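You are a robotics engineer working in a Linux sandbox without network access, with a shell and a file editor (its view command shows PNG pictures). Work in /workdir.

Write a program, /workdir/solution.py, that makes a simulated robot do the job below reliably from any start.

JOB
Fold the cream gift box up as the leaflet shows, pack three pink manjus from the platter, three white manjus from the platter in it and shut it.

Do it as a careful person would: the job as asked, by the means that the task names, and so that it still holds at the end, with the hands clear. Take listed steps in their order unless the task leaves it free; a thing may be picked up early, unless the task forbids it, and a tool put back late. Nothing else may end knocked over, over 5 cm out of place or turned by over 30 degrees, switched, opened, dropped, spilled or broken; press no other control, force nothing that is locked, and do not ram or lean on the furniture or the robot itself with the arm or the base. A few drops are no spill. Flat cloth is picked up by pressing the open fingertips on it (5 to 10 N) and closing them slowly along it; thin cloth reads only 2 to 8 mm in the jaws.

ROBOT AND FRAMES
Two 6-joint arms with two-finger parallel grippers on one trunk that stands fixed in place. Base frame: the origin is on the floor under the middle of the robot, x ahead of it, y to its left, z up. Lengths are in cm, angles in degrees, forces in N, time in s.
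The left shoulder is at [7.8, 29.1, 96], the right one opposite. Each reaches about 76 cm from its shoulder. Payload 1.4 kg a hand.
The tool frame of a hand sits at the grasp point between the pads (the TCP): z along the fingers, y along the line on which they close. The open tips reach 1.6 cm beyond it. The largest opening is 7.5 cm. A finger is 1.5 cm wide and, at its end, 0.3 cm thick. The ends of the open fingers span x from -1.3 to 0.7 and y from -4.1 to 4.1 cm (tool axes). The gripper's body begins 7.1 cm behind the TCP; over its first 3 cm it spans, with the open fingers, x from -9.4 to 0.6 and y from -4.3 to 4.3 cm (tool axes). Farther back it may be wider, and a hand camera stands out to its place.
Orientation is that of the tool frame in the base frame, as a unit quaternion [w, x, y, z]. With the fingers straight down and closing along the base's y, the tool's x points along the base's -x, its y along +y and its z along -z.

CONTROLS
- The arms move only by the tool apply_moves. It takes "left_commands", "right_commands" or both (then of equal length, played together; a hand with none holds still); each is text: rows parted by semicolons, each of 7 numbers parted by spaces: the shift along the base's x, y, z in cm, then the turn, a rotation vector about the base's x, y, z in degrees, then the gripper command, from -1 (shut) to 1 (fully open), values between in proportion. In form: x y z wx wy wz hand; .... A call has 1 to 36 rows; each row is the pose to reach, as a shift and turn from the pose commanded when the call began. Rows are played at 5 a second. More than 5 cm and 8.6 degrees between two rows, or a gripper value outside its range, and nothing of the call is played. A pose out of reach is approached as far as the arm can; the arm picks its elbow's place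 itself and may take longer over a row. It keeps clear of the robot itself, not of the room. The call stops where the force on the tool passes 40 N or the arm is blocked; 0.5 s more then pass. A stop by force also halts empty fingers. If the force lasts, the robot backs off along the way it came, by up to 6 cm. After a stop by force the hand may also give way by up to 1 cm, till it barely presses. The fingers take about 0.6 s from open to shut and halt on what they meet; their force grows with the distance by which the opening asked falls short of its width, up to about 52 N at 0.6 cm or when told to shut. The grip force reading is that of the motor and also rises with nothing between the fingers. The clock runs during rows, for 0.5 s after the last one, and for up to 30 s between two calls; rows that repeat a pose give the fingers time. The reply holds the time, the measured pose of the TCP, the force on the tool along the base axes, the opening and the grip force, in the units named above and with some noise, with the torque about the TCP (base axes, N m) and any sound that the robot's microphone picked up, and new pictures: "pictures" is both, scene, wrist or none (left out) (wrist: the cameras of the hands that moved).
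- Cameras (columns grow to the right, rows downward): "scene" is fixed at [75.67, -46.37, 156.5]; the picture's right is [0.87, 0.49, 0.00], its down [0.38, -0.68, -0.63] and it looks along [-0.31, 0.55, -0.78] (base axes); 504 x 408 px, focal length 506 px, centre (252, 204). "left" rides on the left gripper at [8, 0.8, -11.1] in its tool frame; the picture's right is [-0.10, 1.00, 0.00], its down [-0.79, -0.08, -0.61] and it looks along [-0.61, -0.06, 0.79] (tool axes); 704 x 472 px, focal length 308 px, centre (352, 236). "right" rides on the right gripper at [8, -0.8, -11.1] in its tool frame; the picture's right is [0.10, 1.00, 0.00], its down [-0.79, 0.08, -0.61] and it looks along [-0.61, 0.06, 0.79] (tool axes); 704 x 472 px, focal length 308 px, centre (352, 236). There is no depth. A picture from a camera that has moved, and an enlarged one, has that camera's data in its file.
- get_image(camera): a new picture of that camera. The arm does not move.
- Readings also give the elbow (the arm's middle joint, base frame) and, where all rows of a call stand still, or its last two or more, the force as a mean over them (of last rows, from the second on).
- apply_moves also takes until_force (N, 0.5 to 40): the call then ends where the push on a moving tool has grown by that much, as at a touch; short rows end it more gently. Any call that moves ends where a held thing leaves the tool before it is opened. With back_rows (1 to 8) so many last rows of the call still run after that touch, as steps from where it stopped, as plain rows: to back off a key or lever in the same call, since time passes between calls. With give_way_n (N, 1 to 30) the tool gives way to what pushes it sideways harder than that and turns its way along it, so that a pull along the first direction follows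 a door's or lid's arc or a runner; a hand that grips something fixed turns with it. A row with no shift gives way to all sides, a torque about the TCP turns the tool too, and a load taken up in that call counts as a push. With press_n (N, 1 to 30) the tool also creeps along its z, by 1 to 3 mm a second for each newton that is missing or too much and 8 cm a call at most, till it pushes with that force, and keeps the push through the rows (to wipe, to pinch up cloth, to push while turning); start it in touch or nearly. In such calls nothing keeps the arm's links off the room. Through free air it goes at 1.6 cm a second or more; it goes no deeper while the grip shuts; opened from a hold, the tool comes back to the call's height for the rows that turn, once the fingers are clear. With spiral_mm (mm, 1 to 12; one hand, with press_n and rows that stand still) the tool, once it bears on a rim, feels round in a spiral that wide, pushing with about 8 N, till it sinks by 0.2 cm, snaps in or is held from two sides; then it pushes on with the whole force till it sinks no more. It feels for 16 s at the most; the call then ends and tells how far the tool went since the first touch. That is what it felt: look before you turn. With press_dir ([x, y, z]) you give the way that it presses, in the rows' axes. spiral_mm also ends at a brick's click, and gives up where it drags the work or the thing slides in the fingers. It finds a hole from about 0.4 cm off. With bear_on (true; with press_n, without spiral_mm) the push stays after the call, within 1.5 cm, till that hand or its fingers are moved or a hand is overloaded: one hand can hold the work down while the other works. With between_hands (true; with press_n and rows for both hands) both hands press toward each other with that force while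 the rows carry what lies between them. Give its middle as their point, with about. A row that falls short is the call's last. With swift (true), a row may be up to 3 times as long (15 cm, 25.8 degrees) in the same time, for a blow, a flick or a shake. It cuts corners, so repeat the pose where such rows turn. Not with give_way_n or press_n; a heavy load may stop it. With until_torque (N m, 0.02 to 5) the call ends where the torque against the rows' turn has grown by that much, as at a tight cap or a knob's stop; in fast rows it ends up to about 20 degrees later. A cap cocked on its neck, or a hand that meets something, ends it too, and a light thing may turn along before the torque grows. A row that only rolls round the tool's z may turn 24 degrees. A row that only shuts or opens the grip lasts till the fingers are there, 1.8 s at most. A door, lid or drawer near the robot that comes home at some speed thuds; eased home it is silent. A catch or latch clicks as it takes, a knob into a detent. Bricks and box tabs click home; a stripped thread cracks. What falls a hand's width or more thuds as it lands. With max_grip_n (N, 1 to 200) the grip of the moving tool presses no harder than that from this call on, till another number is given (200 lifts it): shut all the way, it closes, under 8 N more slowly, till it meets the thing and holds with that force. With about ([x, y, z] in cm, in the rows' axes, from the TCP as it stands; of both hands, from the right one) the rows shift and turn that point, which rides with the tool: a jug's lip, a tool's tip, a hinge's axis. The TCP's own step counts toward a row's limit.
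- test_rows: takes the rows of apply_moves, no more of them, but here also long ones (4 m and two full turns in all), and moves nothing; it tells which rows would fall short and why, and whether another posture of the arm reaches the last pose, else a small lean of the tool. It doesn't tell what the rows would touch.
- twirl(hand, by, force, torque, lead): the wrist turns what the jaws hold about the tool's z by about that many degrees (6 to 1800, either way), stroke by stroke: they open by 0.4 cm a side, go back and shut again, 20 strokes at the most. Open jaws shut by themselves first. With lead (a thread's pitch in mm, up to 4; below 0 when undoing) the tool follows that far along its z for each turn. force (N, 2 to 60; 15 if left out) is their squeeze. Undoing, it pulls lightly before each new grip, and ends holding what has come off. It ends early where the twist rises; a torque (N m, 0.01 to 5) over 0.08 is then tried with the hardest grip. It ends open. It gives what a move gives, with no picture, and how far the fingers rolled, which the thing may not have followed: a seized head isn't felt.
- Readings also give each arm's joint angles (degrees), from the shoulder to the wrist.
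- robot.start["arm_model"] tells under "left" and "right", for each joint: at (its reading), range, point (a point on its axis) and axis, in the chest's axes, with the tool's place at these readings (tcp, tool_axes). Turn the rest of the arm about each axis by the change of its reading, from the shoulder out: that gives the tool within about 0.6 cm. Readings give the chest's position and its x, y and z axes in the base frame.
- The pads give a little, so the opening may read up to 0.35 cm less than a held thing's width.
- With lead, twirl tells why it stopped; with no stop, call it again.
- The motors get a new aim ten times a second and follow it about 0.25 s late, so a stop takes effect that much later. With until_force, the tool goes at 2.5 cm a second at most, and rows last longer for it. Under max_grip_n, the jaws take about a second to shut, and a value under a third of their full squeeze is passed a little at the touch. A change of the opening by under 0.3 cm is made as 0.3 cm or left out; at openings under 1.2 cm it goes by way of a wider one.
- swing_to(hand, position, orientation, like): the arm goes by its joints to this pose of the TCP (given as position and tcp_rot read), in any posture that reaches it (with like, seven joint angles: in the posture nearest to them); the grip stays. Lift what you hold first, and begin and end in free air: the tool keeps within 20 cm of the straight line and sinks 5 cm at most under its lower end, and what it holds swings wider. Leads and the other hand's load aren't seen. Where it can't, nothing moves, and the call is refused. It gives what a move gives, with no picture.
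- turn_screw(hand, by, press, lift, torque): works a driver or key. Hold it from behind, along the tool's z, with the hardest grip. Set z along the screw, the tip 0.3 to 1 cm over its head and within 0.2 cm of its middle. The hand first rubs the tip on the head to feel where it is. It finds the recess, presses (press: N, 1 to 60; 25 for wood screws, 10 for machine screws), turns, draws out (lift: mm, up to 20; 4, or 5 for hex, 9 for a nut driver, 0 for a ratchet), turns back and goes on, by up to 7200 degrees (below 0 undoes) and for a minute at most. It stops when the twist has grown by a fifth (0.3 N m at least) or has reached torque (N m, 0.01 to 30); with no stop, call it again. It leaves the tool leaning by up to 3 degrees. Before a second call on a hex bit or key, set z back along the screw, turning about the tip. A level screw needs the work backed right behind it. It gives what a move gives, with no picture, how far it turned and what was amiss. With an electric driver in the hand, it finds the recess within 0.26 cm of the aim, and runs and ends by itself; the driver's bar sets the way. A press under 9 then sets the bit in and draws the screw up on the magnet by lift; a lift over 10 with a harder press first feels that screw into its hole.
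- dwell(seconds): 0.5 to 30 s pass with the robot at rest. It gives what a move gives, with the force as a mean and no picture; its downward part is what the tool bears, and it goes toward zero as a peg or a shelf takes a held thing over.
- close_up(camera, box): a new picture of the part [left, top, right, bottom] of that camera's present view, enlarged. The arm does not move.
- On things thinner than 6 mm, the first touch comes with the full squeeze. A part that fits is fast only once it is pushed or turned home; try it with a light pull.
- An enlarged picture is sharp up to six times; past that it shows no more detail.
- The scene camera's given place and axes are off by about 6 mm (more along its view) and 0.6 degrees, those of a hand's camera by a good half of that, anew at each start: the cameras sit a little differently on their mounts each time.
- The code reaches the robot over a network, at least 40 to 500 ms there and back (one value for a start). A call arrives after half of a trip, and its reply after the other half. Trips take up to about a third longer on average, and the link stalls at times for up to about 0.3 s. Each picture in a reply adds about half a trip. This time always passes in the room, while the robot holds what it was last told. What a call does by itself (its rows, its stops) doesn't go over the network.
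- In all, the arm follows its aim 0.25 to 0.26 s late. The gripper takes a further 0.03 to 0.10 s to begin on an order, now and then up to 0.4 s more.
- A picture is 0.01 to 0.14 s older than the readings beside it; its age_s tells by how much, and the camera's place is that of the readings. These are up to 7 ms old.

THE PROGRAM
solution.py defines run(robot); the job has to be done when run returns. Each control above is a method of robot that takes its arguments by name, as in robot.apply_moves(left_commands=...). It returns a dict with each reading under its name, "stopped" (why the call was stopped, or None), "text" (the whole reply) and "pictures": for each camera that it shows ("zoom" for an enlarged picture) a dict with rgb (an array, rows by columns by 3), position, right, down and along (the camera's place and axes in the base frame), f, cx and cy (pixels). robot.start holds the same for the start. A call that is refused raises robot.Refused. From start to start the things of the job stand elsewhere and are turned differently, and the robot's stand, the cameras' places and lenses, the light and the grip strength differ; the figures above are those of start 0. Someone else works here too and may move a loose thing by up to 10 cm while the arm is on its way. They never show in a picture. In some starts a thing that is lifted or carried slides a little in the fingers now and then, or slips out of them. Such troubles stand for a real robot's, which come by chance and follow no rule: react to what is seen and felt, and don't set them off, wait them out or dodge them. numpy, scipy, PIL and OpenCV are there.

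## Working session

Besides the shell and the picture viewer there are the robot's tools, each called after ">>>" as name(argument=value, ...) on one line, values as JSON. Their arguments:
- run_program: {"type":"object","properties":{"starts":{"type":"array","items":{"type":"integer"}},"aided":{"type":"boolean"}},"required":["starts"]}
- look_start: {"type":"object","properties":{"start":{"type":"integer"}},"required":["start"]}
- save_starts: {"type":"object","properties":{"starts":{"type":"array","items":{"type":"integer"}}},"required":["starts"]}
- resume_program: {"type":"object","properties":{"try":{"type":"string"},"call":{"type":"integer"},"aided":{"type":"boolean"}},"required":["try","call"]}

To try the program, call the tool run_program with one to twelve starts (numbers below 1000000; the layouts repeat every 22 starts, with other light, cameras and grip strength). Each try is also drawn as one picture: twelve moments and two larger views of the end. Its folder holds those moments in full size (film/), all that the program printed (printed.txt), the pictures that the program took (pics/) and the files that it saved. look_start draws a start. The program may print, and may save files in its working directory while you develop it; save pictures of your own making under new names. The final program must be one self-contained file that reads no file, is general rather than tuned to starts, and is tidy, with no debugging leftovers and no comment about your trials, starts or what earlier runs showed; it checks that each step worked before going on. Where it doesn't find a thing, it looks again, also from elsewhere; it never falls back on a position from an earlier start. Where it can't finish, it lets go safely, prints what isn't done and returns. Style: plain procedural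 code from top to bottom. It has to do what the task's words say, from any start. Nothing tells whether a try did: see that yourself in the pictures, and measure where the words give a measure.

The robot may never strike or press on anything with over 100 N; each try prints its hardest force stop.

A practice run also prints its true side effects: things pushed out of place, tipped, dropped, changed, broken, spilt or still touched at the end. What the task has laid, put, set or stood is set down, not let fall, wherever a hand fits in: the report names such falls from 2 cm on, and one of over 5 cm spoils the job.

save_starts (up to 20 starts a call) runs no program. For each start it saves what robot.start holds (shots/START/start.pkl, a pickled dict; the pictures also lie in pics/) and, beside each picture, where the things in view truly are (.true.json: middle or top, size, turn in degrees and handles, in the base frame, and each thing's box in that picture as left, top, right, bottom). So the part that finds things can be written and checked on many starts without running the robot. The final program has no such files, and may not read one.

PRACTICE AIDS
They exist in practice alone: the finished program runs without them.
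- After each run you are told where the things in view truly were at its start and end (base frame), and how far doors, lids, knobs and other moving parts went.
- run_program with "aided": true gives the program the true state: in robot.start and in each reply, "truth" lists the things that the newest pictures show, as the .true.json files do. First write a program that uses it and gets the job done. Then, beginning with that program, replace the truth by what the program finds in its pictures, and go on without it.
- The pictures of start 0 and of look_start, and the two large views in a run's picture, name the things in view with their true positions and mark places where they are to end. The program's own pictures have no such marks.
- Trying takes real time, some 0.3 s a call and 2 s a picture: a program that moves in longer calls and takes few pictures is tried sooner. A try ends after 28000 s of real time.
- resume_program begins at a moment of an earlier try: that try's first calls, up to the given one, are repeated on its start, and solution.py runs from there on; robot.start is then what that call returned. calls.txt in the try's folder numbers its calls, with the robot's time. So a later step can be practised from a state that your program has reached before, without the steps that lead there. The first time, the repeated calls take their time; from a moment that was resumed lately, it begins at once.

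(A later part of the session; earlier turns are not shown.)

>>> run_program(starts=[44,47,48,49,50,51,52,54,55,56,57,62], aided=true)

```text
start 44: the program ran to its end; ended at 1370 s after 500 calls; force stops 0; side effects: none; picture: runs/097_start44/film.png
truly, at the start (base frame, cm): cream gift box middle [40.8, 15.8, 72.1], turned -46.0 degrees; pink manju middle [63.1, 0.9, 74.2], turned -45.0 degrees; cream gift box inside top [40.9, 16.0, 72.3], turned -46.0 degrees; pink manju middle [57.6, -4.6, 74.2], turned -45.0 degrees; pink manju middle [52.1, -10.1, 74.2], turned -45.0 degrees; white manju middle [57.8, -15.8, 74.2], turned -45.0 degrees; white manju middle [63.3, -10.2, 74.2], turned -45.0 degrees; white manju middle [68.8, -4.7, 74.2], turned -45.0 degrees; cream gift box front wall middle [33.4, 8.8, 72.1], turned to -0.0 degrees (shut 90.0, open 0.0); cream gift box left front ear middle [24.6, 17.9, 72.1], turned to -0.0 degrees (shut 90.0, open 0.0); cream gift box wall top middle [31.3, 6.8, 72.1], turned to -0.0 degrees (shut 90.0, open 0.0); cream gift box inner wall middle [29.3, 4.8, 72.1], turned to -0.0 degrees (shut 90.0, open 0.0); cream gift box left side middle [32.0, 25.0, 72.1], turned to 0.0 degrees (shut 90.0, open 0.0); cream gift box right front ear middle [42.2, -0.4, 72.1], turned to -0.0 degrees (shut 90.0, open 0.0); cream gift box back wall middle [48.2, 22.9, 72.1], turned to -0.0 degrees (shut 90.0, open 0.0); cream gift box left back ear middle [39.3, 32.1, 72.1], turned to 0.0 degrees (shut 90.0, open 0.0)
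truly, at the end (base frame, cm): pink manju middle [38.6, 2.6, 73.7], turned -111.0 degrees; pink manju middle [39.1, 11.4, 73.7], turned -23.0 degrees; white manju middle [34.6, 15.8, 73.7], turned 27.0 degrees; white manju middle [43.5, 7.0, 73.7], turned -50.0 degrees; white manju middle [30.3, 10.8, 73.7], turned -8.0 degrees; cream gift box left side middle [29.4, 16.1, 74.7], turned to 91.1 degrees (shut 90.0, open 0.0); cream gift box back wall middle [42.1, 14.5, 74.7], turned to 87.6 degrees (shut 90.0, open 0.0); cream gift box lid middle [37.1, 9.5, 77.1], turned to 93.6 degrees (shut 90.0, open 0.0); gift box leaflet middle [72.5, 42.4, 85.3], turned -46.0 degrees
truly, parts that move: cream gift box front wall turns from 90 (shut) to 0 (open) degrees: -0 at the start, -0 to 90.6 on the way, 89.4 at the end; cream gift box left front ear turns from 90 (shut) to 0 (open) degrees: -0 at the start, -10.7 to 150.2 on the way, 89.6 at the end; cream gift box wall top turns from 90 (shut) to 0 (open) degrees: -0 at the start, -0 to 89.3 on the way, 87.2 at the end; cream gift box inner wall turns from 90 (shut) to 0 (open) degrees: -0 at the start, -0 to 126.1 on the way, 92 at the end; cream gift box left side turns from 90 (shut) to 0 (open) degrees: 0 at the start, 0 to 139.7 on the way, 91.1 at the end; cream gift box right front ear turns from 90 (shut) to 0 (open) degrees: -0 at the start, -12.7 to 148.6 on the way, 89.6 at the end; cream gift box back wall turns from 90 (shut) to 0 (open) degrees: -0 at the start, -1 to 90.5 on the way, 87.6 at the end; cream gift box left back ear turns from 90 (shut) to 0 (open) degrees: 0 at the start, -10.6 to 153.4 on the way, 90 at the end
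The box is folded, packed and shut.

start 47: the program ran to its end; ended at 1351 s after 522 calls; force stops 0; side effects: none; picture: runs/097_start47/film.png
truly, at the start (base frame, cm): cream gift box middle [44.0, 18.0, 72.1], turned -45.0 degrees; pink manju middle [66.7, 4.5, 74.2], turned -45.0 degrees; cream gift box inside top [44.2, 18.2, 72.3], turned -45.0 degrees; pink manju middle [55.6, -6.6, 74.2], turned -45.0 degrees; pink manju middle [61.2, -1.1, 74.2], turned -45.0 degrees; white manju middle [61.3, -12.2, 74.2], turned -45.0 degrees; white manju middle [72.3, -1.2, 74.2], turned -45.0 degrees; white manju middle [66.8, -6.7, 74.2], turned -45.0 degrees; cream gift box left front ear middle [27.8, 19.8, 72.1], turned to -0.0 degrees (shut 90.0, open 0.0); cream gift box wall top middle [34.7, 8.8, 72.1], turned to -0.0 degrees (shut 90.0, open 0.0); cream gift box front wall middle [36.8, 10.8, 72.1], turned to -0.0 degrees (shut 90.0, open 0.0); cream gift box inner wall middle [32.7, 6.8, 72.1], turned to -0.0 degrees (shut 90.0, open 0.0); cream gift box left side middle [35.1, 27.1, 72.1], turned to 0.0 degrees (shut 90.0, open 0.0); cream gift box right front ear middle [45.7, 1.8, 72.1], turned to -0.0 degrees (shut 90.0, open 0.0); cream gift box left back ear middle [42.3, 34.2, 72.1], turned to 0.0 degrees (shut 90.0, open 0.0); cream gift box right side middle [53.0, 9.0, 72.1], turned to 0.0 degrees (shut 90.0, open 0.0)
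truly, at the end (base frame, cm): pink manju middle [38.0, 2.0, 73.7], turned -113.0 degrees; pink manju middle [38.8, 11.6, 73.7], turned -22.0 degrees; white manju middle [34.1, 15.5, 73.7], turned 27.0 degrees; white manju middle [42.7, 6.8, 73.7], turned -50.0 degrees; white manju middle [29.3, 10.0, 73.7], turned -4.0 degrees; cream gift box left side middle [28.9, 15.9, 74.7], turned to 90.7 degrees (shut 90.0, open 0.0); cream gift box back wall middle [41.6, 14.2, 74.7], turned to 87.7 degrees (shut 90.0, open 0.0); cream gift box lid middle [36.6, 9.2, 77.0], turned to 94.3 degrees (shut 90.0, open 0.0)
truly, parts that move: cream gift box left front ear turns from 90 (shut) to 0 (open) degrees: -0 at the start, -11.7 to 149.9 on the way, 89.6 at the end; cream gift box wall top turns from 90 (shut) to 0 (open) degrees: -0 at the start, -0 to 83.7 on the way, 82.2 at the end; cream gift box front wall turns from 90 (shut) to 0 (open) degrees: -0 at the start, -0.1 to 90.6 on the way, 89.5 at the end; cream gift box inner wall turns from 90 (shut) to 0 (open) degrees: -0 at the start, -0.1 to 124.7 on the way, 96.8 at the end; cream gift box left side turns from 90 (shut) to 0 (open) degrees: 0 at the start, 0 to 140.2 on the way, 90.7 at the end; cream gift box right front ear turns from 90 (shut) to 0 (open) degrees: -0 at the start, -13.7 to 148.4 on the way, 89.6 at the end; cream gift box left back ear turns from 90 (shut) to 0 (open) degrees: 0 at the start, -11.7 to 153.5 on the way, 89.8 at the end; cream gift box right side turns from 90 (shut) to 0 (open) degrees: 0 at the start, 0 to 141.2 on the way, 89.7 at the end
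The box is folded, packed and shut.

start 48: the program ran to its end; ended at 1260 s after 468 calls; force stops 0; side effects: none; picture: runs/097_start48/film.png
truly, at the start (base frame, cm): cream gift box middle [34.5, 21.4, 72.1], turned -49.0 degrees; pink manju middle [54.1, -1.1, 74.2], turned -45.0 degrees; cream gift box inside top [34.6, 21.6, 72.3], turned -49.0 degrees; pink manju middle [59.6, 4.5, 74.2], turned -45.0 degrees; pink manju middle [48.6, -6.6, 74.2], turned -45.0 degrees; white manju middle [59.8, -6.7, 74.2], turned -45.0 degrees; white manju middle [54.2, -12.2, 74.2], turned -45.0 degrees; white manju middle [65.3, -1.2, 74.2], turned -45.0 degrees; cream gift box front wall middle [26.7, 14.8, 72.1], turned to -0.0 degrees (shut 90.0, open 0.0); cream gift box wall top middle [24.6, 12.9, 72.1], turned to -0.0 degrees (shut 90.0, open 0.0); cream gift box inner wall middle [22.4, 11.1, 72.1], turned to -0.0 degrees (shut 90.0, open 0.0); cream gift box right front ear middle [35.0, 5.1, 72.1], turned to -0.0 degrees (shut 90.0, open 0.0); cream gift box right side middle [42.8, 11.8, 72.1], turned to 0.0 degrees (shut 90.0, open 0.0); cream gift box left front ear middle [18.5, 24.4, 72.1], turned to -0.0 degrees (shut 90.0, open 0.0); cream gift box left side middle [26.2, 31.1, 72.1], turned to 0.0 degrees (shut 90.0, open 0.0); cream gift box back wall middle [42.3, 28.1, 72.1], turned to -0.0 degrees (shut 90.0, open 0.0)
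truly, at the end (base frame, cm): pink manju middle [36.2, 1.8, 73.7], turned -113.0 degrees; pink manju middle [27.5, 10.0, 73.7], turned -19.0 degrees; white manju middle [36.5, 10.9, 73.7], turned -14.0 degrees; white manju middle [32.2, 14.8, 73.7], turned 19.0 degrees; white manju middle [40.7, 6.2, 73.7], turned -87.0 degrees; cream gift box left side middle [27.0, 15.4, 74.7], turned to 89.7 degrees (shut 90.0, open 0.0); cream gift box back wall middle [39.7, 13.6, 74.7], turned to 88.1 degrees (shut 90.0, open 0.0); cream gift box lid middle [34.6, 8.6, 76.9], turned to 94.4 degrees (shut 90.0, open 0.0); gift box leaflet middle [69.6, 45.5, 85.3], turned -45.0 degrees
truly, parts that move: cream gift box front wall turns from 90 (shut) to 0 (open) degrees: -0 at the start, -0 to 90.6 on the way, 89.4 at the end; cream gift box wall top turns from 90 (shut) to 0 (open) degrees: -0 at the start, -0 to 86.8 on the way, 84.8 at the end; cream gift box inner wall turns from 90 (shut) to 0 (open) degrees: -0 at the start, -0 to 129.2 on the way, 94.3 at the end; cream gift box right front ear turns from 90 (shut) to 0 (open) degrees: -0 at the start, -17.7 to 149.6 on the way, 89.6 at the end; cream gift box right side turns from 90 (shut) to 0 (open) degrees: 0 at the start, 0 to 142.6 on the way, 89.6 at the end; cream gift box left front ear turns from 90 (shut) to 0 (open) degrees: -0 at the start, -1.1 to 149.5 on the way, 89.6 at the end; cream gift box left side turns from 90 (shut) to 0 (open) degrees: 0 at the start, 0 to 140.6 on the way, 89.7 at the end; cream gift box back wall turns from 90 (shut) to 0 (open) degrees: -0 at the start, -1.1 to 90.5 on the way, 88.1 at the end
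The box is folded, packed and shut.

start 49: the program ran to its end; ended at 1354 s after 506 calls; force stops 0; side effects: none; picture: runs/097_start49/film.png
truly, at the start (base frame, cm): cream gift box middle [41.8, 12.5, 72.1], turned -42.0 degrees; pink manju middle [61.2, -8.1, 74.2], turned -45.0 degrees; cream gift box inside top [41.9, 12.6, 72.3], turned -42.0 degrees; pink manju middle [66.7, -2.6, 74.2], turned -45.0 degrees; pink manju middle [55.7, -13.6, 74.2], turned -45.0 degrees; white manju middle [72.3, -8.3, 74.2], turned -45.0 degrees; white manju middle [66.8, -13.8, 74.2], turned -45.0 degrees; white manju middle [61.3, -19.3, 74.2], turned -45.0 degrees; cream gift box left front ear middle [25.5, 13.5, 72.1], turned to -0.0 degrees (shut 90.0, open 0.0); cream gift box inner wall middle [31.1, 0.7, 72.1], turned to -0.0 degrees (shut 90.0, open 0.0); cream gift box wall top middle [33.0, 2.8, 72.1], turned to -0.0 degrees (shut 90.0, open 0.0); cream gift box front wall middle [34.9, 4.9, 72.1], turned to -0.0 degrees (shut 90.0, open 0.0); cream gift box left side middle [32.4, 21.1, 72.1], turned to 0.0 degrees (shut 90.0, open 0.0); cream gift box right front ear middle [44.3, -3.6, 72.1], turned to -0.0 degrees (shut 90.0, open 0.0); cream gift box left back ear middle [39.2, 28.6, 72.1], turned to 0.0 degrees (shut 90.0, open 0.0); cream gift box back wall middle [48.7, 20.1, 72.1], turned to -0.0 degrees (shut 90.0, open 0.0)
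truly, at the end (base frame, cm): pink manju middle [37.2, 1.7, 73.7], turned -116.0 degrees; white manju middle [38.0, 11.1, 73.7], turned -4.0 degrees; white manju middle [33.6, 15.4, 73.7], turned 12.0 degrees; white manju middle [42.5, 6.7, 73.7], turned -34.0 degrees; cream gift box left side middle [28.3, 16.0, 74.7], turned to 90.2 degrees (shut 90.0, open 0.0); cream gift box back wall middle [40.9, 14.2, 74.7], turned to 87.7 degrees (shut 90.0, open 0.0); cream gift box lid middle [35.9, 9.2, 77.0], turned to 94.3 degrees (shut 90.0, open 0.0)
truly, parts that move: cream gift box left front ear turns from 90 (shut) to 0 (open) degrees: -0 at the start, -7.4 to 149.7 on the way, 89.6 at the end; cream gift box inner wall turns from 90 (shut) to 0 (open) degrees: -0 at the start, -0 to 126.4 on the way, 93.2 at the end; cream gift box wall top turns from 90 (shut) to 0 (open) degrees: -0 at the start, -0 to 87.7 on the way, 86 at the end; cream gift box front wall turns from 90 (shut) to 0 (open) degrees: -0 at the start, -0 to 90.6 on the way, 89.4 at the end; cream gift box left side turns from 90 (shut) to 0 (open) degrees: 0 at the start, 0 to 138.2 on the way, 90.2 at the end; cream gift box right front ear turns from 90 (shut) to 0 (open) degrees: -0 at the start, -12.9 to 149.7 on the way, 89.6 at the end; cream gift box left back ear turns from 90 (shut) to 0 (open) degrees: 0 at the start, -7.4 to 153.8 on the way, 90.1 at the end; cream gift box back wall turns from 90 (shut) to 0 (open) degrees: -0 at the start, -0.9 to 90.5 on the way, 87.7 at the end
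The box is folded, packed and shut.

start 50: the program ran to its end; ended at 1624 s after 593 calls; force stops 0; side effects: none; picture: runs/097_start50/film.png
truly, at the start (base frame, cm): cream gift box middle [32.2, 23.3, 72.1], turned -54.0 degrees; pink manju middle [45.0, -3.0, 74.2], turned -45.0 degrees; cream gift box inside top [32.3, 23.4, 72.3], turned -54.0 degrees; pink manju middle [56.1, 8.0, 74.2], turned -45.0 degrees; pink manju middle [50.6, 2.5, 74.2], turned -45.0 degrees; white manju middle [50.7, -8.7, 74.2], turned -45.0 degrees; white manju middle [56.2, -3.2, 74.2], turned -45.0 degrees; white manju middle [61.7, 2.3, 74.2], turned -45.0 degrees; cream gift box front wall middle [23.9, 17.3, 72.1], turned to -0.0 degrees (shut 90.0, open 0.0); cream gift box back wall middle [40.5, 29.3, 72.1], turned to -0.0 degrees (shut 90.0, open 0.0); cream gift box right side middle [39.6, 13.0, 72.1], turned to 0.0 degrees (shut 90.0, open 0.0); cream gift box left side middle [24.7, 33.6, 72.1], turned to 0.0 degrees (shut 90.0, open 0.0); cream gift box wall top middle [21.5, 15.6, 72.1], turned to -0.0 degrees (shut 90.0, open 0.0); cream gift box inner wall middle [19.2, 14.0, 72.1], turned to -0.0 degrees (shut 90.0, open 0.0); cream gift box right front ear middle [31.3, 7.0, 72.1], turned to -0.0 degrees (shut 90.0, open 0.0); cream gift box right back ear middle [47.9, 19.0, 72.1], turned to 0.0 degrees (shut 90.0, open 0.0)
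truly, at the end (base frame, cm): cream gift box middle [35.1, 9.4, 72.1], turned -46.0 degrees; white manju middle [42.2, 7.5, 73.7], turned -6.0 degrees; cream gift box left side middle [28.1, 16.6, 74.7], turned to 90.7 degrees (shut 90.0, open 0.0); cream gift box back wall middle [40.7, 14.8, 74.7], turned to 87.6 degrees (shut 90.0, open 0.0); gift box leaflet middle [66.4, 48.5, 85.3], turned -44.0 degrees; cream gift box lid middle [35.7, 9.9, 77.2], turned to 93.1 degrees (shut 90.0, open 0.0); cream gift box wall top middle [29.9, 4.2, 77.3], turned to 88.1 degrees (shut 90.0, open 0.0); cream gift box lid flap middle [30.5, 4.8, 75.0], turned to 86.7 degrees (shut 90.0, open 0.0)
truly, parts that move: cream gift box front wall turns from 90 (shut) to 0 (open) degrees: -0 at the start, -0 to 90.6 on the way, 89.4 at the end; cream gift box back wall turns from 90 (shut) to 0 (open) degrees: -0 at the start, -0.9 to 90.5 on the way, 87.6 at the end; cream gift box right side turns from 90 (shut) to 0 (open) degrees: 0 at the start, 0 to 139.8 on the way, 89.9 at the end; cream gift box left side turns from 90 (shut) to 0 (open) degrees: 0 at the start, 0 to 140.3 on the way, 90.7 at the end; cream gift box wall top turns from 90 (shut) to 0 (open) degrees: -0 at the start, -0 to 90 on the way, 88.1 at the end; cream gift box inner wall turns from 90 (shut) to 0 (open) degrees: -0 at the start, -0 to 123.9 on the way, 91.1 at the end; cream gift box right front ear turns from 90 (shut) to 0 (open) degrees: -0 at the start, -10.7 to 147.8 on the way, 89.6 at the end; cream gift box right back ear turns from 90 (shut) to 0 (open) degrees: 0 at the start, -1.1 to 154.2 on the way, 89.5 at the end
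The box is folded, packed and shut.

start 51: the program ran to its end; ended at 1550 s after 585 calls; force stops 0; side effects: none; picture: runs/097_start51/film.png
truly, at the start (base frame, cm): cream gift box middle [33.7, 19.6, 72.1], turned -45.0 degrees; pink manju middle [45.0, -3.0, 74.2], turned -45.0 degrees; cream gift box inside top [33.9, 19.7, 72.3], turned -45.0 degrees; pink manju middle [50.6, 2.5, 74.2], turned -45.0 degrees; pink manju middle [56.1, 8.0, 74.2], turned -45.0 degrees; white manju middle [61.7, 2.3, 74.2], turned -45.0 degrees; white manju middle [56.2, -3.2, 74.2], turned -45.0 degrees; white manju middle [50.7, -8.7, 74.2], turned -45.0 degrees; cream gift box back wall middle [41.0, 26.8, 72.1], turned to -0.0 degrees (shut 90.0, open 0.0); cream gift box left side middle [24.8, 28.6, 72.1], turned to 0.0 degrees (shut 90.0, open 0.0); cream gift box front wall middle [26.5, 12.4, 72.1], turned to -0.0 degrees (shut 90.0, open 0.0); cream gift box left back ear middle [32.0, 35.8, 72.1], turned to 0.0 degrees (shut 90.0, open 0.0); cream gift box wall top middle [24.5, 10.3, 72.1], turned to -0.0 degrees (shut 90.0, open 0.0); cream gift box right side middle [42.7, 10.6, 72.1], turned to 0.0 degrees (shut 90.0, open 0.0); cream gift box right front ear middle [35.5, 3.4, 72.1], turned to -0.0 degrees (shut 90.0, open 0.0); cream gift box left front ear middle [17.5, 21.3, 72.1], turned to -0.0 degrees (shut 90.0, open 0.0)
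truly, at the end (base frame, cm): cream gift box middle [35.9, 10.0, 72.1], turned -46.0 degrees; white manju middle [42.5, 8.0, 73.7], turned -16.0 degrees; white manju middle [29.8, 12.6, 73.7], turned -14.0 degrees; cream gift box left side middle [28.8, 17.3, 74.7], turned to 90.1 degrees (shut 90.0, open 0.0); cream gift box back wall middle [41.5, 15.4, 74.7], turned to 87.7 degrees (shut 90.0, open 0.0); gift box leaflet middle [65.7, 49.9, 85.3], turned -44.0 degrees; cream gift box lid middle [36.4, 10.5, 76.9], turned to 94.7 degrees (shut 90.0, open 0.0); cream gift box wall top middle [30.6, 4.9, 77.3], turned to 80.5 degrees (shut 90.0, open 0.0)
truly, parts that move: cream gift box back wall turns from 90 (shut) to 0 (open) degrees: -0 at the start, -1 to 90.5 on the way, 87.7 at the end; cream gift box left side turns from 90 (shut) to 0 (open) degrees: 0 at the start, 0 to 140.4 on the way, 90.1 at the end; cream gift box front wall turns from 90 (shut) to 0 (open) degrees: -0 at the start, -0.1 to 90.6 on the way, 89.5 at the end; cream gift box left back ear turns from 90 (shut) to 0 (open) degrees: 0 at the start, -12.1 to 153.2 on the way, 89.5 at the end; cream gift box wall top turns from 90 (shut) to 0 (open) degrees: -0 at the start, -0 to 81.9 on the way, 80.5 at the end; cream gift box right side turns from 90 (shut) to 0 (open) degrees: 0 at the start, 0 to 139.7 on the way, 89.8 at the end; cream gift box right front ear turns from 90 (shut) to 0 (open) degrees: -0 at the start, -10.7 to 148.4 on the way, 89.6 at the end; cream gift box left front ear turns from 90 (shut) to 0 (open) degrees: -0 at the start, -1.2 to 149.5 on the way, 89.6 at the end
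The box is folded, packed and shut.

start 52: the program ran to its end; ended at 1325 s after 504 calls; force stops 0; side effects: none; picture: runs/097_start52/film.png
truly, at the start (base frame, cm): cream gift box middle [44.1, 11.7, 72.1], turned -50.0 degrees; pink manju middle [55.7, -13.6, 74.2], turned -45.0 degrees; cream gift box inside top [44.3, 11.8, 72.3], turned -50.0 degrees; pink manju middle [66.7, -2.6, 74.2], turned -45.0 degrees; pink manju middle [61.2, -8.1, 74.2], turned -45.0 degrees; white manju middle [61.3, -19.3, 74.2], turned -45.0 degrees; white manju middle [72.3, -8.3, 74.2], turned -45.0 degrees; white manju middle [66.8, -13.8, 74.2], turned -45.0 degrees; cream gift box left back ear middle [43.6, 28.0, 72.1], turned to 0.0 degrees (shut 90.0, open 0.0); cream gift box left side middle [35.9, 21.4, 72.1], turned to 0.0 degrees (shut 90.0, open 0.0); cream gift box left lid wing middle [52.0, 33.7, 72.1], turned to 0.0 degrees (shut 90.0, open 0.0); cream gift box left front ear middle [28.1, 14.7, 72.1], turned to -0.0 degrees (shut 90.0, open 0.0); cream gift box back wall middle [51.9, 18.3, 72.1], turned to -0.0 degrees (shut 90.0, open 0.0)
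truly, at the end (base frame, cm): cream gift box middle [35.2, 8.1, 72.1], turned -46.0 degrees; pink manju middle [33.1, 6.3, 73.7], turned -4.0 degrees; pink manju middle [28.8, 10.4, 73.7], turned -2.0 degrees; pink manju middle [37.8, 10.9, 73.7], turned -13.0 degrees; white manju middle [42.2, 6.0, 73.7], turned -69.0 degrees; white manju middle [37.5, 2.4, 73.7], turned -14.0 degrees; cream gift box left lid wing middle [28.8, 15.3, 75.2], turned to 92.8 degrees (shut 90.0, open 0.0); cream gift box left side middle [28.1, 15.4, 74.7], turned to 90.4 degrees (shut 90.0, open 0.0); cream gift box back wall middle [40.7, 13.5, 74.7], turned to 87.7 degrees (shut 90.0, open 0.0); cream gift box lid middle [35.7, 8.6, 77.1], turned to 93.4 degrees (shut 90.0, open 0.0)
truly, parts that move: cream gift box left back ear turns from 90 (shut) to 0 (open) degrees: 0 at the start, -11.3 to 153.6 on the way, 90.1 at the end; cream gift box left side turns from 90 (shut) to 0 (open) degrees: 0 at the start, 0 to 140 on the way, 90.4 at the end; cream gift box left lid wing turns from 90 (shut) to 0 (open) degrees: 0 at the start, 0 to 156.4 on the way, 92.8 at the end; cream gift box left front ear turns from 90 (shut) to 0 (open) degrees: -0 at the start, -11.3 to 147.8 on the way, 89.6 at the end; cream gift box back wall turns from 90 (shut) to 0 (open) degrees: -0 at the start, -1.1 to 90.5 on the way, 87.7 at the end; cream gift box lid turns from 90 (shut) to 0 (open) degrees: 0 at the start, -0.6 to 93.4 on the way, 93.4 at the end; cream gift box front wall turns from 90 (shut) to 0 (open) degrees: -0 at the start, -0 to 90.6 on the way, 89.5 at the end; cream gift box wall top turns from 90 (shut) to 0 (open) degrees: -0 at the start, -0 to 86.4 on the way, 84.1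 at the end
The box is folded, packed and shut.

start 54: the program ran to its end; ended at 1480 s after 584 calls; force stops 0; side effects: none; picture: runs/097_start54/film.png
truly, at the start (base frame, cm): cream gift box middle [39.4, 16.1, 72.1], turned -50.0 degrees; pink manju middle [52.1, -10.1, 74.2], turned -45.0 degrees; cream gift box inside top [39.5, 16.2, 72.3], turned -50.0 degrees; pink manju middle [57.6, -4.6, 74.2], turned -45.0 degrees; pink manju middle [63.1, 0.9, 74.2], turned -45.0 degrees; white manju middle [68.8, -4.7, 74.2], turned -45.0 degrees; white manju middle [57.8, -15.8, 74.2], turned -45.0 degrees; white manju middle [63.3, -10.3, 74.2], turned -45.0 degrees; cream gift box front wall middle [31.6, 9.5, 72.1], turned to -0.0 degrees (shut 90.0, open 0.0); cream gift box left front ear middle [23.4, 19.2, 72.1], turned to -0.0 degrees (shut 90.0, open 0.0); cream gift box wall top middle [29.4, 7.6, 72.1], turned to -0.0 degrees (shut 90.0, open 0.0); cream gift box inner wall middle [27.2, 5.8, 72.1], turned to -0.0 degrees (shut 90.0, open 0.0); cream gift box left side middle [31.2, 25.8, 72.1], turned to 0.0 degrees (shut 90.0, open 0.0); cream gift box right front ear middle [39.7, -0.2, 72.1], turned to -0.0 degrees (shut 90.0, open 0.0); cream gift box back wall middle [47.2, 22.7, 72.1], turned to -0.0 degrees (shut 90.0, open 0.0); cream gift box left back ear middle [39.0, 32.3, 72.1], turned to 0.0 degrees (shut 90.0, open 0.0)
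truly, at the end (base frame, cm): pink manju middle [36.5, 1.7, 73.7], turned -106.0 degrees; white manju middle [37.1, 10.7, 73.7], turned -14.0 degrees; white manju middle [41.3, 6.3, 73.7], turned -50.0 degrees; white manju middle [32.5, 14.5, 73.7], turned -10.0 degrees; cream gift box left side middle [27.6, 15.4, 74.7], turned to 90.4 degrees (shut 90.0, open 0.0); cream gift box back wall middle [40.2, 13.7, 74.7], turned to 87.6 degrees (shut 90.0, open 0.0); cream gift box lid middle [35.2, 8.7, 77.1], turned to 93.7 degrees (shut 90.0, open 0.0)
truly, parts that move: cream gift box front wall turns from 90 (shut) to 0 (open) degrees: -0 at the start, -0 to 90.6 on the way, 89.5 at the end; cream gift box left front ear turns from 90 (shut) to 0 (open) degrees: -0 at the start, -14 to 149.8 on the way, 89.6 at the end; cream gift box wall top turns from 90 (shut) to 0 (open) degrees: -0 at the start, -0 to 84.3 on the way, 82.6 at the end; cream gift box inner wall turns from 90 (shut) to 0 (open) degrees: -0 at the start, -0 to 127.1 on the way, 96.4 at the end; cream gift box left side turns from 90 (shut) to 0 (open) degrees: 0 at the start, 0 to 141.3 on the way, 90.4 at the end; cream gift box right front ear turns from 90 (shut) to 0 (open) degrees: -0 at the start, -11.4 to 147.9 on the way, 89.6 at the end; cream gift box back wall turns from 90 (shut) to 0 (open) degrees: -0 at the start, -1.1 to 90.5 on the way, 87.6 at the end; cream gift box left back ear turns from 90 (shut) to 0 (open) degrees: 0 at the start, -14 to 153.5 on the way, 89.5 at the end
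The box is folded, packed and shut.

start 55: the program ran to its end; ended at 1343 s after 495 calls; force stops 0; side effects: none; picture: runs/097_start55/film.png
truly, at the start (base frame, cm): cream gift box middle [37.5, 18.6, 72.1], turned -45.0 degrees; pink manju middle [54.1, -1.1, 74.2], turned -45.0 degrees; cream gift box inside top [37.7, 18.7, 72.3], turned -45.0 degrees; pink manju middle [59.6, 4.5, 74.2], turned -45.0 degrees; pink manju middle [48.6, -6.6, 74.2], turned -45.0 degrees; white manju middle [65.3, -1.2, 74.2], turned -45.0 degrees; white manju middle [59.8, -6.7, 74.2], turned -45.0 degrees; white manju middle [54.2, -12.2, 74.2], turned -45.0 degrees; cream gift box front wall middle [30.3, 11.4, 72.1], turned to -0.0 degrees (shut 90.0, open 0.0); cream gift box wall top middle [28.2, 9.4, 72.1], turned to -0.0 degrees (shut 90.0, open 0.0); cream gift box inner wall middle [26.2, 7.4, 72.1], turned to -0.0 degrees (shut 90.0, open 0.0); cream gift box left front ear middle [21.3, 20.4, 72.1], turned to -0.0 degrees (shut 90.0, open 0.0); cream gift box left side middle [28.6, 27.6, 72.1], turned to 0.0 degrees (shut 90.0, open 0.0); cream gift box right front ear middle [39.2, 2.4, 72.1], turned to -0.0 degrees (shut 90.0, open 0.0); cream gift box right side middle [46.5, 9.6, 72.1], turned to 0.0 degrees (shut 90.0, open 0.0); cream gift box back wall middle [44.8, 25.8, 72.1], turned to -0.0 degrees (shut 90.0, open 0.0)
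truly, at the end (base frame, cm): white manju middle [30.3, 10.4, 73.7], turned -76.0 degrees; cream gift box left side middle [28.4, 16.5, 74.7], turned to 90.8 degrees (shut 90.0, open 0.0); cream gift box back wall middle [41.0, 14.7, 74.7], turned to 87.6 degrees (shut 90.0, open 0.0); cream gift box lid middle [36.0, 9.8, 77.2], turned to 92.7 degrees (shut 90.0, open 0.0); gift box leaflet middle [69.0, 46.0, 85.3], turned -44.0 degrees
truly, parts that move: cream gift box front wall turns from 90 (shut) to 0 (open) degrees: -0 at the start, -0 to 90.6 on the way, 89.5 at the end; cream gift box wall top turns from 90 (shut) to 0 (open) degrees: -0 at the start, -0 to 85.7 on the way, 83.5 at the end; cream gift box inner wall turns from 90 (shut) to 0 (open) degrees: -0 at the start, -0 to 127.7 on the way, 95.6 at the end; cream gift box left front ear turns from 90 (shut) to 0 (open) degrees: -0 at the start, -14.1 to 149.5 on the way, 89.6 at the end; cream gift box left side turns from 90 (shut) to 0 (open) degrees: 0 at the start, 0 to 141.4 on the way, 90.8 at the end; cream gift box right front ear turns from 90 (shut) to 0 (open) degrees: -0 at the start, -14.4 to 148.8 on the way, 89.6 at the end; cream gift box right side turns from 90 (shut) to 0 (open) degrees: 0 at the start, 0 to 141.5 on the way, 90 at the end; cream gift box back wall turns from 90 (shut) to 0 (open) degrees: -0 at the start, -1 to 90.5 on the way, 87.6 at the end
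The box is folded, packed and shut.

start 56: the program ran to its end; ended at 1331 s after 491 calls; force stops 0; side effects: none; picture: runs/097_start56/film.png
truly, at the start (base frame, cm): cream gift box middle [38.2, 17.8, 72.1], turned -44.0 degrees; pink manju middle [54.1, -1.1, 74.2], turned -45.0 degrees; cream gift box inside top [38.3, 17.9, 72.3], turned -44.0 degrees; pink manju middle [59.6, 4.5, 74.2], turned -45.0 degrees; pink manju middle [48.6, -6.6, 74.2], turned -45.0 degrees; white manju middle [54.2, -12.2, 74.2], turned -45.0 degrees; white manju middle [59.8, -6.7, 74.2], turned -45.0 degrees; white manju middle [65.3, -1.2, 74.2], turned -45.0 degrees; cream gift box wall top middle [29.1, 8.4, 72.1], turned to -0.0 degrees (shut 90.0, open 0.0); cream gift box inner wall middle [27.1, 6.3, 72.1], turned to -0.0 degrees (shut 90.0, open 0.0); cream gift box front wall middle [31.1, 10.5, 72.1], turned to -0.0 degrees (shut 90.0, open 0.0); cream gift box left front ear middle [22.0, 19.3, 72.1], turned to -0.0 degrees (shut 90.0, open 0.0); cream gift box right front ear middle [40.2, 1.6, 72.1], turned to -0.0 degrees (shut 90.0, open 0.0); cream gift box left side middle [29.1, 26.7, 72.1], turned to 0.0 degrees (shut 90.0, open 0.0); cream gift box right side middle [47.3, 8.9, 72.1], turned to 0.0 degrees (shut 90.0, open 0.0); platter middle [56.9, -3.9, 72.4], turned -45.0 degrees
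truly, at the end (base frame, cm): cream gift box middle [36.0, 8.5, 72.1], turned -44.0 degrees; white manju middle [31.0, 9.0, 73.7], turned -83.0 degrees; cream gift box left side middle [28.7, 15.5, 74.7], turned to 91.3 degrees (shut 90.0, open 0.0); cream gift box back wall middle [41.4, 14.0, 74.7], turned to 87.6 degrees (shut 90.0, open 0.0); cream gift box lid middle [36.4, 9.0, 77.1], turned to 93.6 degrees (shut 90.0, open 0.0); gift box leaflet middle [68.5, 47.1, 85.3], turned -45.0 degrees
truly, parts that move: cream gift box wall top turns from 90 (shut) to 0 (open) degrees: -0 at the start, -0 to 90 on the way, 88 at the end; cream gift box inner wall turns from 90 (shut) to 0 (open) degrees: -0 at the start, -0 to 127 on the way, 91.2 at the end; cream gift box front wall turns from 90 (shut) to 0 (open) degrees: -0 at the start, -0 to 90.6 on the way, 89.4 at the end; cream gift box left front ear turns from 90 (shut) to 0 (open) degrees: -0 at the start, -11.4 to 149.5 on the way, 89.6 at the end; cream gift box right front ear turns from 90 (shut) to 0 (open) degrees: -0 at the start, -12.3 to 148.3 on the way, 89.6 at the end; cream gift box left side turns from 90 (shut) to 0 (open) degrees: 0 at the start, 0 to 140.1 on the way, 91.3 at the end; cream gift box right side turns from 90 (shut) to 0 (open) degrees: 0 at the start, 0 to 140.5 on the way, 89.7 at the end; cream gift box left back ear turns from 90 (shut) to 0 (open) degrees: 0 at the start, -11.3 to 153.5 on the way, 89.8 at the end
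The box is folded, packed and shut.

start 57: the program ran to its end; ended at 1669 s after 588 calls; force stops 0; side effects: none; picture: runs/097_start57/film.png
truly, at the start (base frame, cm): cream gift box middle [38.2, 16.0, 72.1], turned -45.0 degrees; pink manju middle [59.6, 4.5, 74.2], turned -45.0 degrees; cream gift box inside top [38.3, 16.1, 72.3], turned -45.0 degrees; pink manju middle [54.1, -1.1, 74.2], turned -45.0 degrees; pink manju middle [48.6, -6.6, 74.2], turned -45.0 degrees; white manju middle [59.8, -6.7, 74.2], turned -45.0 degrees; white manju middle [54.2, -12.2, 74.2], turned -45.0 degrees; white manju middle [65.3, -1.2, 74.2], turned -45.0 degrees; cream gift box front wall middle [30.9, 8.8, 72.1], turned to -0.0 degrees (shut 90.0, open 0.0); cream gift box wall top middle [28.9, 6.8, 72.1], turned to -0.0 degrees (shut 90.0, open 0.0); cream gift box left front ear middle [22.0, 17.8, 72.1], turned to -0.0 degrees (shut 90.0, open 0.0); cream gift box left side middle [29.3, 25.1, 72.1], turned to 0.0 degrees (shut 90.0, open 0.0); cream gift box inner wall middle [26.9, 4.8, 72.1], turned to -0.0 degrees (shut 90.0, open 0.0); cream gift box back wall middle [45.5, 23.2, 72.1], turned to -0.0 degrees (shut 90.0, open 0.0); cream gift box right front ear middle [39.8, -0.2, 72.1], turned to -0.0 degrees (shut 90.0, open 0.0); cream gift box left back ear middle [36.5, 32.2, 72.1], turned to 0.0 degrees (shut 90.0, open 0.0)
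truly, at the end (base frame, cm): pink manju middle [40.6, 11.5, 73.7], turned -74.0 degrees; white manju middle [45.4, 7.0, 73.7], turned -64.0 degrees; white manju middle [36.5, 15.5, 73.7], turned 20.0 degrees; white manju middle [32.4, 11.0, 73.7], turned -13.0 degrees; cream gift box left side middle [31.1, 15.6, 74.7], turned to 90.5 degrees (shut 90.0, open 0.0); cream gift box back wall middle [43.8, 14.4, 74.7], turned to 87.7 degrees (shut 90.0, open 0.0); cream gift box lid middle [39.0, 9.2, 76.9], turned to 94.9 degrees (shut 90.0, open 0.0)
truly, parts that move: cream gift box front wall turns from 90 (shut) to 0 (open) degrees: -0 at the start, -0 to 90.6 on the way, 89.5 at the end; cream gift box wall top turns from 90 (shut) to 0 (open) degrees: -0 at the start, -0 to 81.9 on the way, 80.2 at the end; cream gift box left front ear turns from 90 (shut) to 0 (open) degrees: -0 at the start, -8.8 to 149.9 on the way, 89.6 at the end; cream gift box left side turns from 90 (shut) to 0 (open) degrees: 0 at the start, 0 to 138.8 on the way, 90.5 at the end; cream gift box inner wall turns from 90 (shut) to 0 (open) degrees: -0 at the start, -0 to 122.5 on the way, 98.8 at the end; cream gift box back wall turns from 90 (shut) to 0 (open) degrees: -0 at the start, -1 to 90.5 on the way, 87.7 at the end; cream gift box right front ear turns from 90 (shut) to 0 (open) degrees: -0 at the start, -12.6 to 147.2 on the way, 89.6 at the end; cream gift box left back ear turns from 90 (shut) to 0 (open) degrees: 0 at the start, -8.8 to 153.1 on the way, 89.8 at the end
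The box is folded, packed and shut.

start 62: the program ran to its end; ended at 1479 s after 561 calls; force stops 0; side effects: none; picture: runs/097_start62/film.png
truly, at the start (base frame, cm): cream gift box middle [43.9, 28.3, 72.1], turned -43.0 degrees; pink manju middle [61.2, 6.0, 74.2], turned -45.0 degrees; cream gift box inside top [44.1, 28.4, 72.3], turned -43.0 degrees; pink manju middle [55.6, 0.5, 74.2], turned -45.0 degrees; pink manju middle [66.7, 11.5, 74.2], turned -45.0 degrees; white manju middle [66.8, 0.4, 74.2], turned -45.0 degrees; white manju middle [72.3, 5.9, 74.2], turned -45.0 degrees; white manju middle [61.3, -5.1, 74.2], turned -45.0 degrees; cream gift box wall top middle [34.9, 18.8, 72.1], turned to -0.0 degrees (shut 90.0, open 0.0); cream gift box front wall middle [36.9, 20.9, 72.1], turned to -0.0 degrees (shut 90.0, open 0.0); cream gift box inner wall middle [33.0, 16.7, 72.1], turned to -0.0 degrees (shut 90.0, open 0.0); cream gift box left front ear middle [27.7, 29.6, 72.1], turned to -0.0 degrees (shut 90.0, open 0.0); cream gift box left side middle [34.7, 37.0, 72.1], turned to 0.0 degrees (shut 90.0, open 0.0); cream gift box right front ear middle [46.1, 12.1, 72.1], turned to -0.0 degrees (shut 90.0, open 0.0); cream gift box right side middle [53.2, 19.6, 72.1], turned to 0.0 degrees (shut 90.0, open 0.0); cream gift box back wall middle [50.9, 35.8, 72.1], turned to -0.0 degrees (shut 90.0, open 0.0)
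truly, at the end (base frame, cm): white manju middle [36.6, 15.7, 73.7], turned -91.0 degrees; cream gift box left side middle [30.1, 17.5, 74.7], turned to 89.7 degrees (shut 90.0, open 0.0); cream gift box back wall middle [42.8, 15.4, 74.7], turned to 87.7 degrees (shut 90.0, open 0.0); cream gift box lid middle [37.6, 10.6, 77.0], turned to 94.5 degrees (shut 90.0, open 0.0); cream gift box wall top middle [31.8, 5.0, 77.3], turned to 87.9 degrees (shut 90.0, open 0.0); cream gift box lid flap middle [32.4, 5.6, 74.6], turned to 85.3 degrees (shut 90.0, open 0.0)
truly, parts that move: cream gift box wall top turns from 90 (shut) to 0 (open) degrees: -0 at the start, -0 to 90.1 on the way, 87.9 at the end; cream gift box front wall turns from 90 (shut) to 0 (open) degrees: -0 at the start, -4.1 to 90.6 on the way, 89.4 at the end; cream gift box inner wall turns from 90 (shut) to 0 (open) degrees: -0 at the start, -0 to 126.3 on the way, 91.3 at the end; cream gift box left front ear turns from 90 (shut) to 0 (open) degrees: -0 at the start, -11.6 to 149.3 on the way, 89.6 at the end; cream gift box left side turns from 90 (shut) to 0 (open) degrees: 0 at the start, 0 to 140.2 on the way, 89.7 at the end; cream gift box right front ear turns from 90 (shut) to 0 (open) degrees: -0 at the start, -13.7 to 147.7 on the way, 89.6 at the end; cream gift box right side turns from 90 (shut) to 0 (open) degrees: 0 at the start, 0 to 141.2 on the way, 89.7 at the end; cream gift box back wall turns from 90 (shut) to 0 (open) degrees: -0 at the start, -1 to 90.5 on the way, 87.7 at the end
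The box is folded, packed and shut.
```

```bash
cd /workdir; cp -r src bak/src_097
for d in runs/097_start*; do echo "== $d: $(grep -c 'tipped' $d/log.txt) presses, $(grep -c 'move the box' $d/log.txt) moves, $(grep -c 'move the platter' $d/log.txt) pushes"; grep -h 'Trying\|While\|lack\|thud\|Stopped' $d/log.txt | cut -c1-170; grep -h 'stopped' $d/log.txt | sed -e 's/.*: //' -e 's/;.*//' | cut -c1-60| sort | uniq -c; grep -h 'pushed \[' $d/log.txt | tail -1; done
```

```text
== runs/097_start44: 2 presses, 5 moves, 0 pushes
Trying to fold the right wing: the left hand is held up
      2 the arm was blocked
== runs/097_start47: 3 presses, 5 moves, 1 pushes
Trying to pack a pink manju: what was held has left the fingers
      3 the arm was blocked
      1 the held thing left the tool
   pushed [ 0.02 -3.69  0.03]
== runs/097_start48: 2 presses, 4 moves, 0 pushes
      2 the arm was blocked
== runs/097_start49: 2 presses, 5 moves, 0 pushes
Trying to fold the right wing: the left hand is held up
Trying to fold the right wing: the move ended early: stopped in row 36 (right hand): the arm was blocked (hand on something outside); the commanded pose is now the measur
      2 the arm was blocked
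      2 the arm was blocked (hand on something outside)
== runs/097_start50: 2 presses, 8 moves, 0 pushes
Trying to raise a side: the left hand is held up
Trying to fold the right side: the right hand is held up
Trying to fold the right wing: the left hand is held up
Trying to fold the left wing: the left hand is held up
Trying to pack a pink manju: the hand does not see the manju at its place
Trying to pack a white manju: the hand does not see the manju at its place
      2 the arm was blocked
== runs/097_start51: 2 presses, 5 moves, 0 pushes
Trying to raise a side: the left hand is held up
Trying to fold the right side: the right hand is held up
Trying to fold the left wing: the left hand is held up
Trying to pack a pink manju: the hand does not see the manju at its place
Trying to pack a white manju: what was held has left the fingers
      2 the arm was blocked
      1 the held thing left the tool
== runs/097_start52: 2 presses, 4 moves, 2 pushes
      2 the arm was blocked
   pushed [1.41 0.07 3.16]
== runs/097_start54: 2 presses, 5 moves, 0 pushes
Trying to fold the right wing: the left hand is held up
Trying to pack a pink manju: the manju is not in the jaws
While withdrawing: the move ended early: stopped in row 4 (left hand): the arm was blocked; the commanded pose is now the measured one
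Trying to pack a pink manju: the manju is not in the jaws
While withdrawing: the left hand cannot reach [62.9  0.6 82.6]
While withdrawing: the left hand cannot reach [62.9  0.6 82.6]
While withdrawing: the move ended early: stopped in row 26 (left hand): the arm was blocked; the commanded pose is now the measured one
Trying to pack a pink manju: the hand does not see the manju at its place
      6 the arm was blocked
== runs/097_start55: 2 presses, 4 moves, 0 pushes
Trying to pack a white manju: what was held has left the fingers
      2 the arm was blocked
      1 the held thing left the tool
== runs/097_start56: 2 presses, 4 moves, 0 pushes
Trying to fold the right wing: the left hand is held up
      2 the arm was blocked
== runs/097_start57: 2 presses, 5 moves, 0 pushes
Trying to fold the right wing: the left hand is held up
Trying to pack a pink manju: the hand does not see the manju at its place
Trying to shut the lid: what was held has left the fingers
      2 the arm was blocked
      1 the held thing left the tool
== runs/097_start62: 2 presses, 8 moves, 1 pushes
Trying to fold the tuck flap: the left hand is held up
Trying to pack a pink manju: the hand does not see the manju at its place
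Trying to pack a pink manju: the hand does not see the manju at its place
      2 the arm was blocked
   pushed [-3.5  0.   0. ]
```

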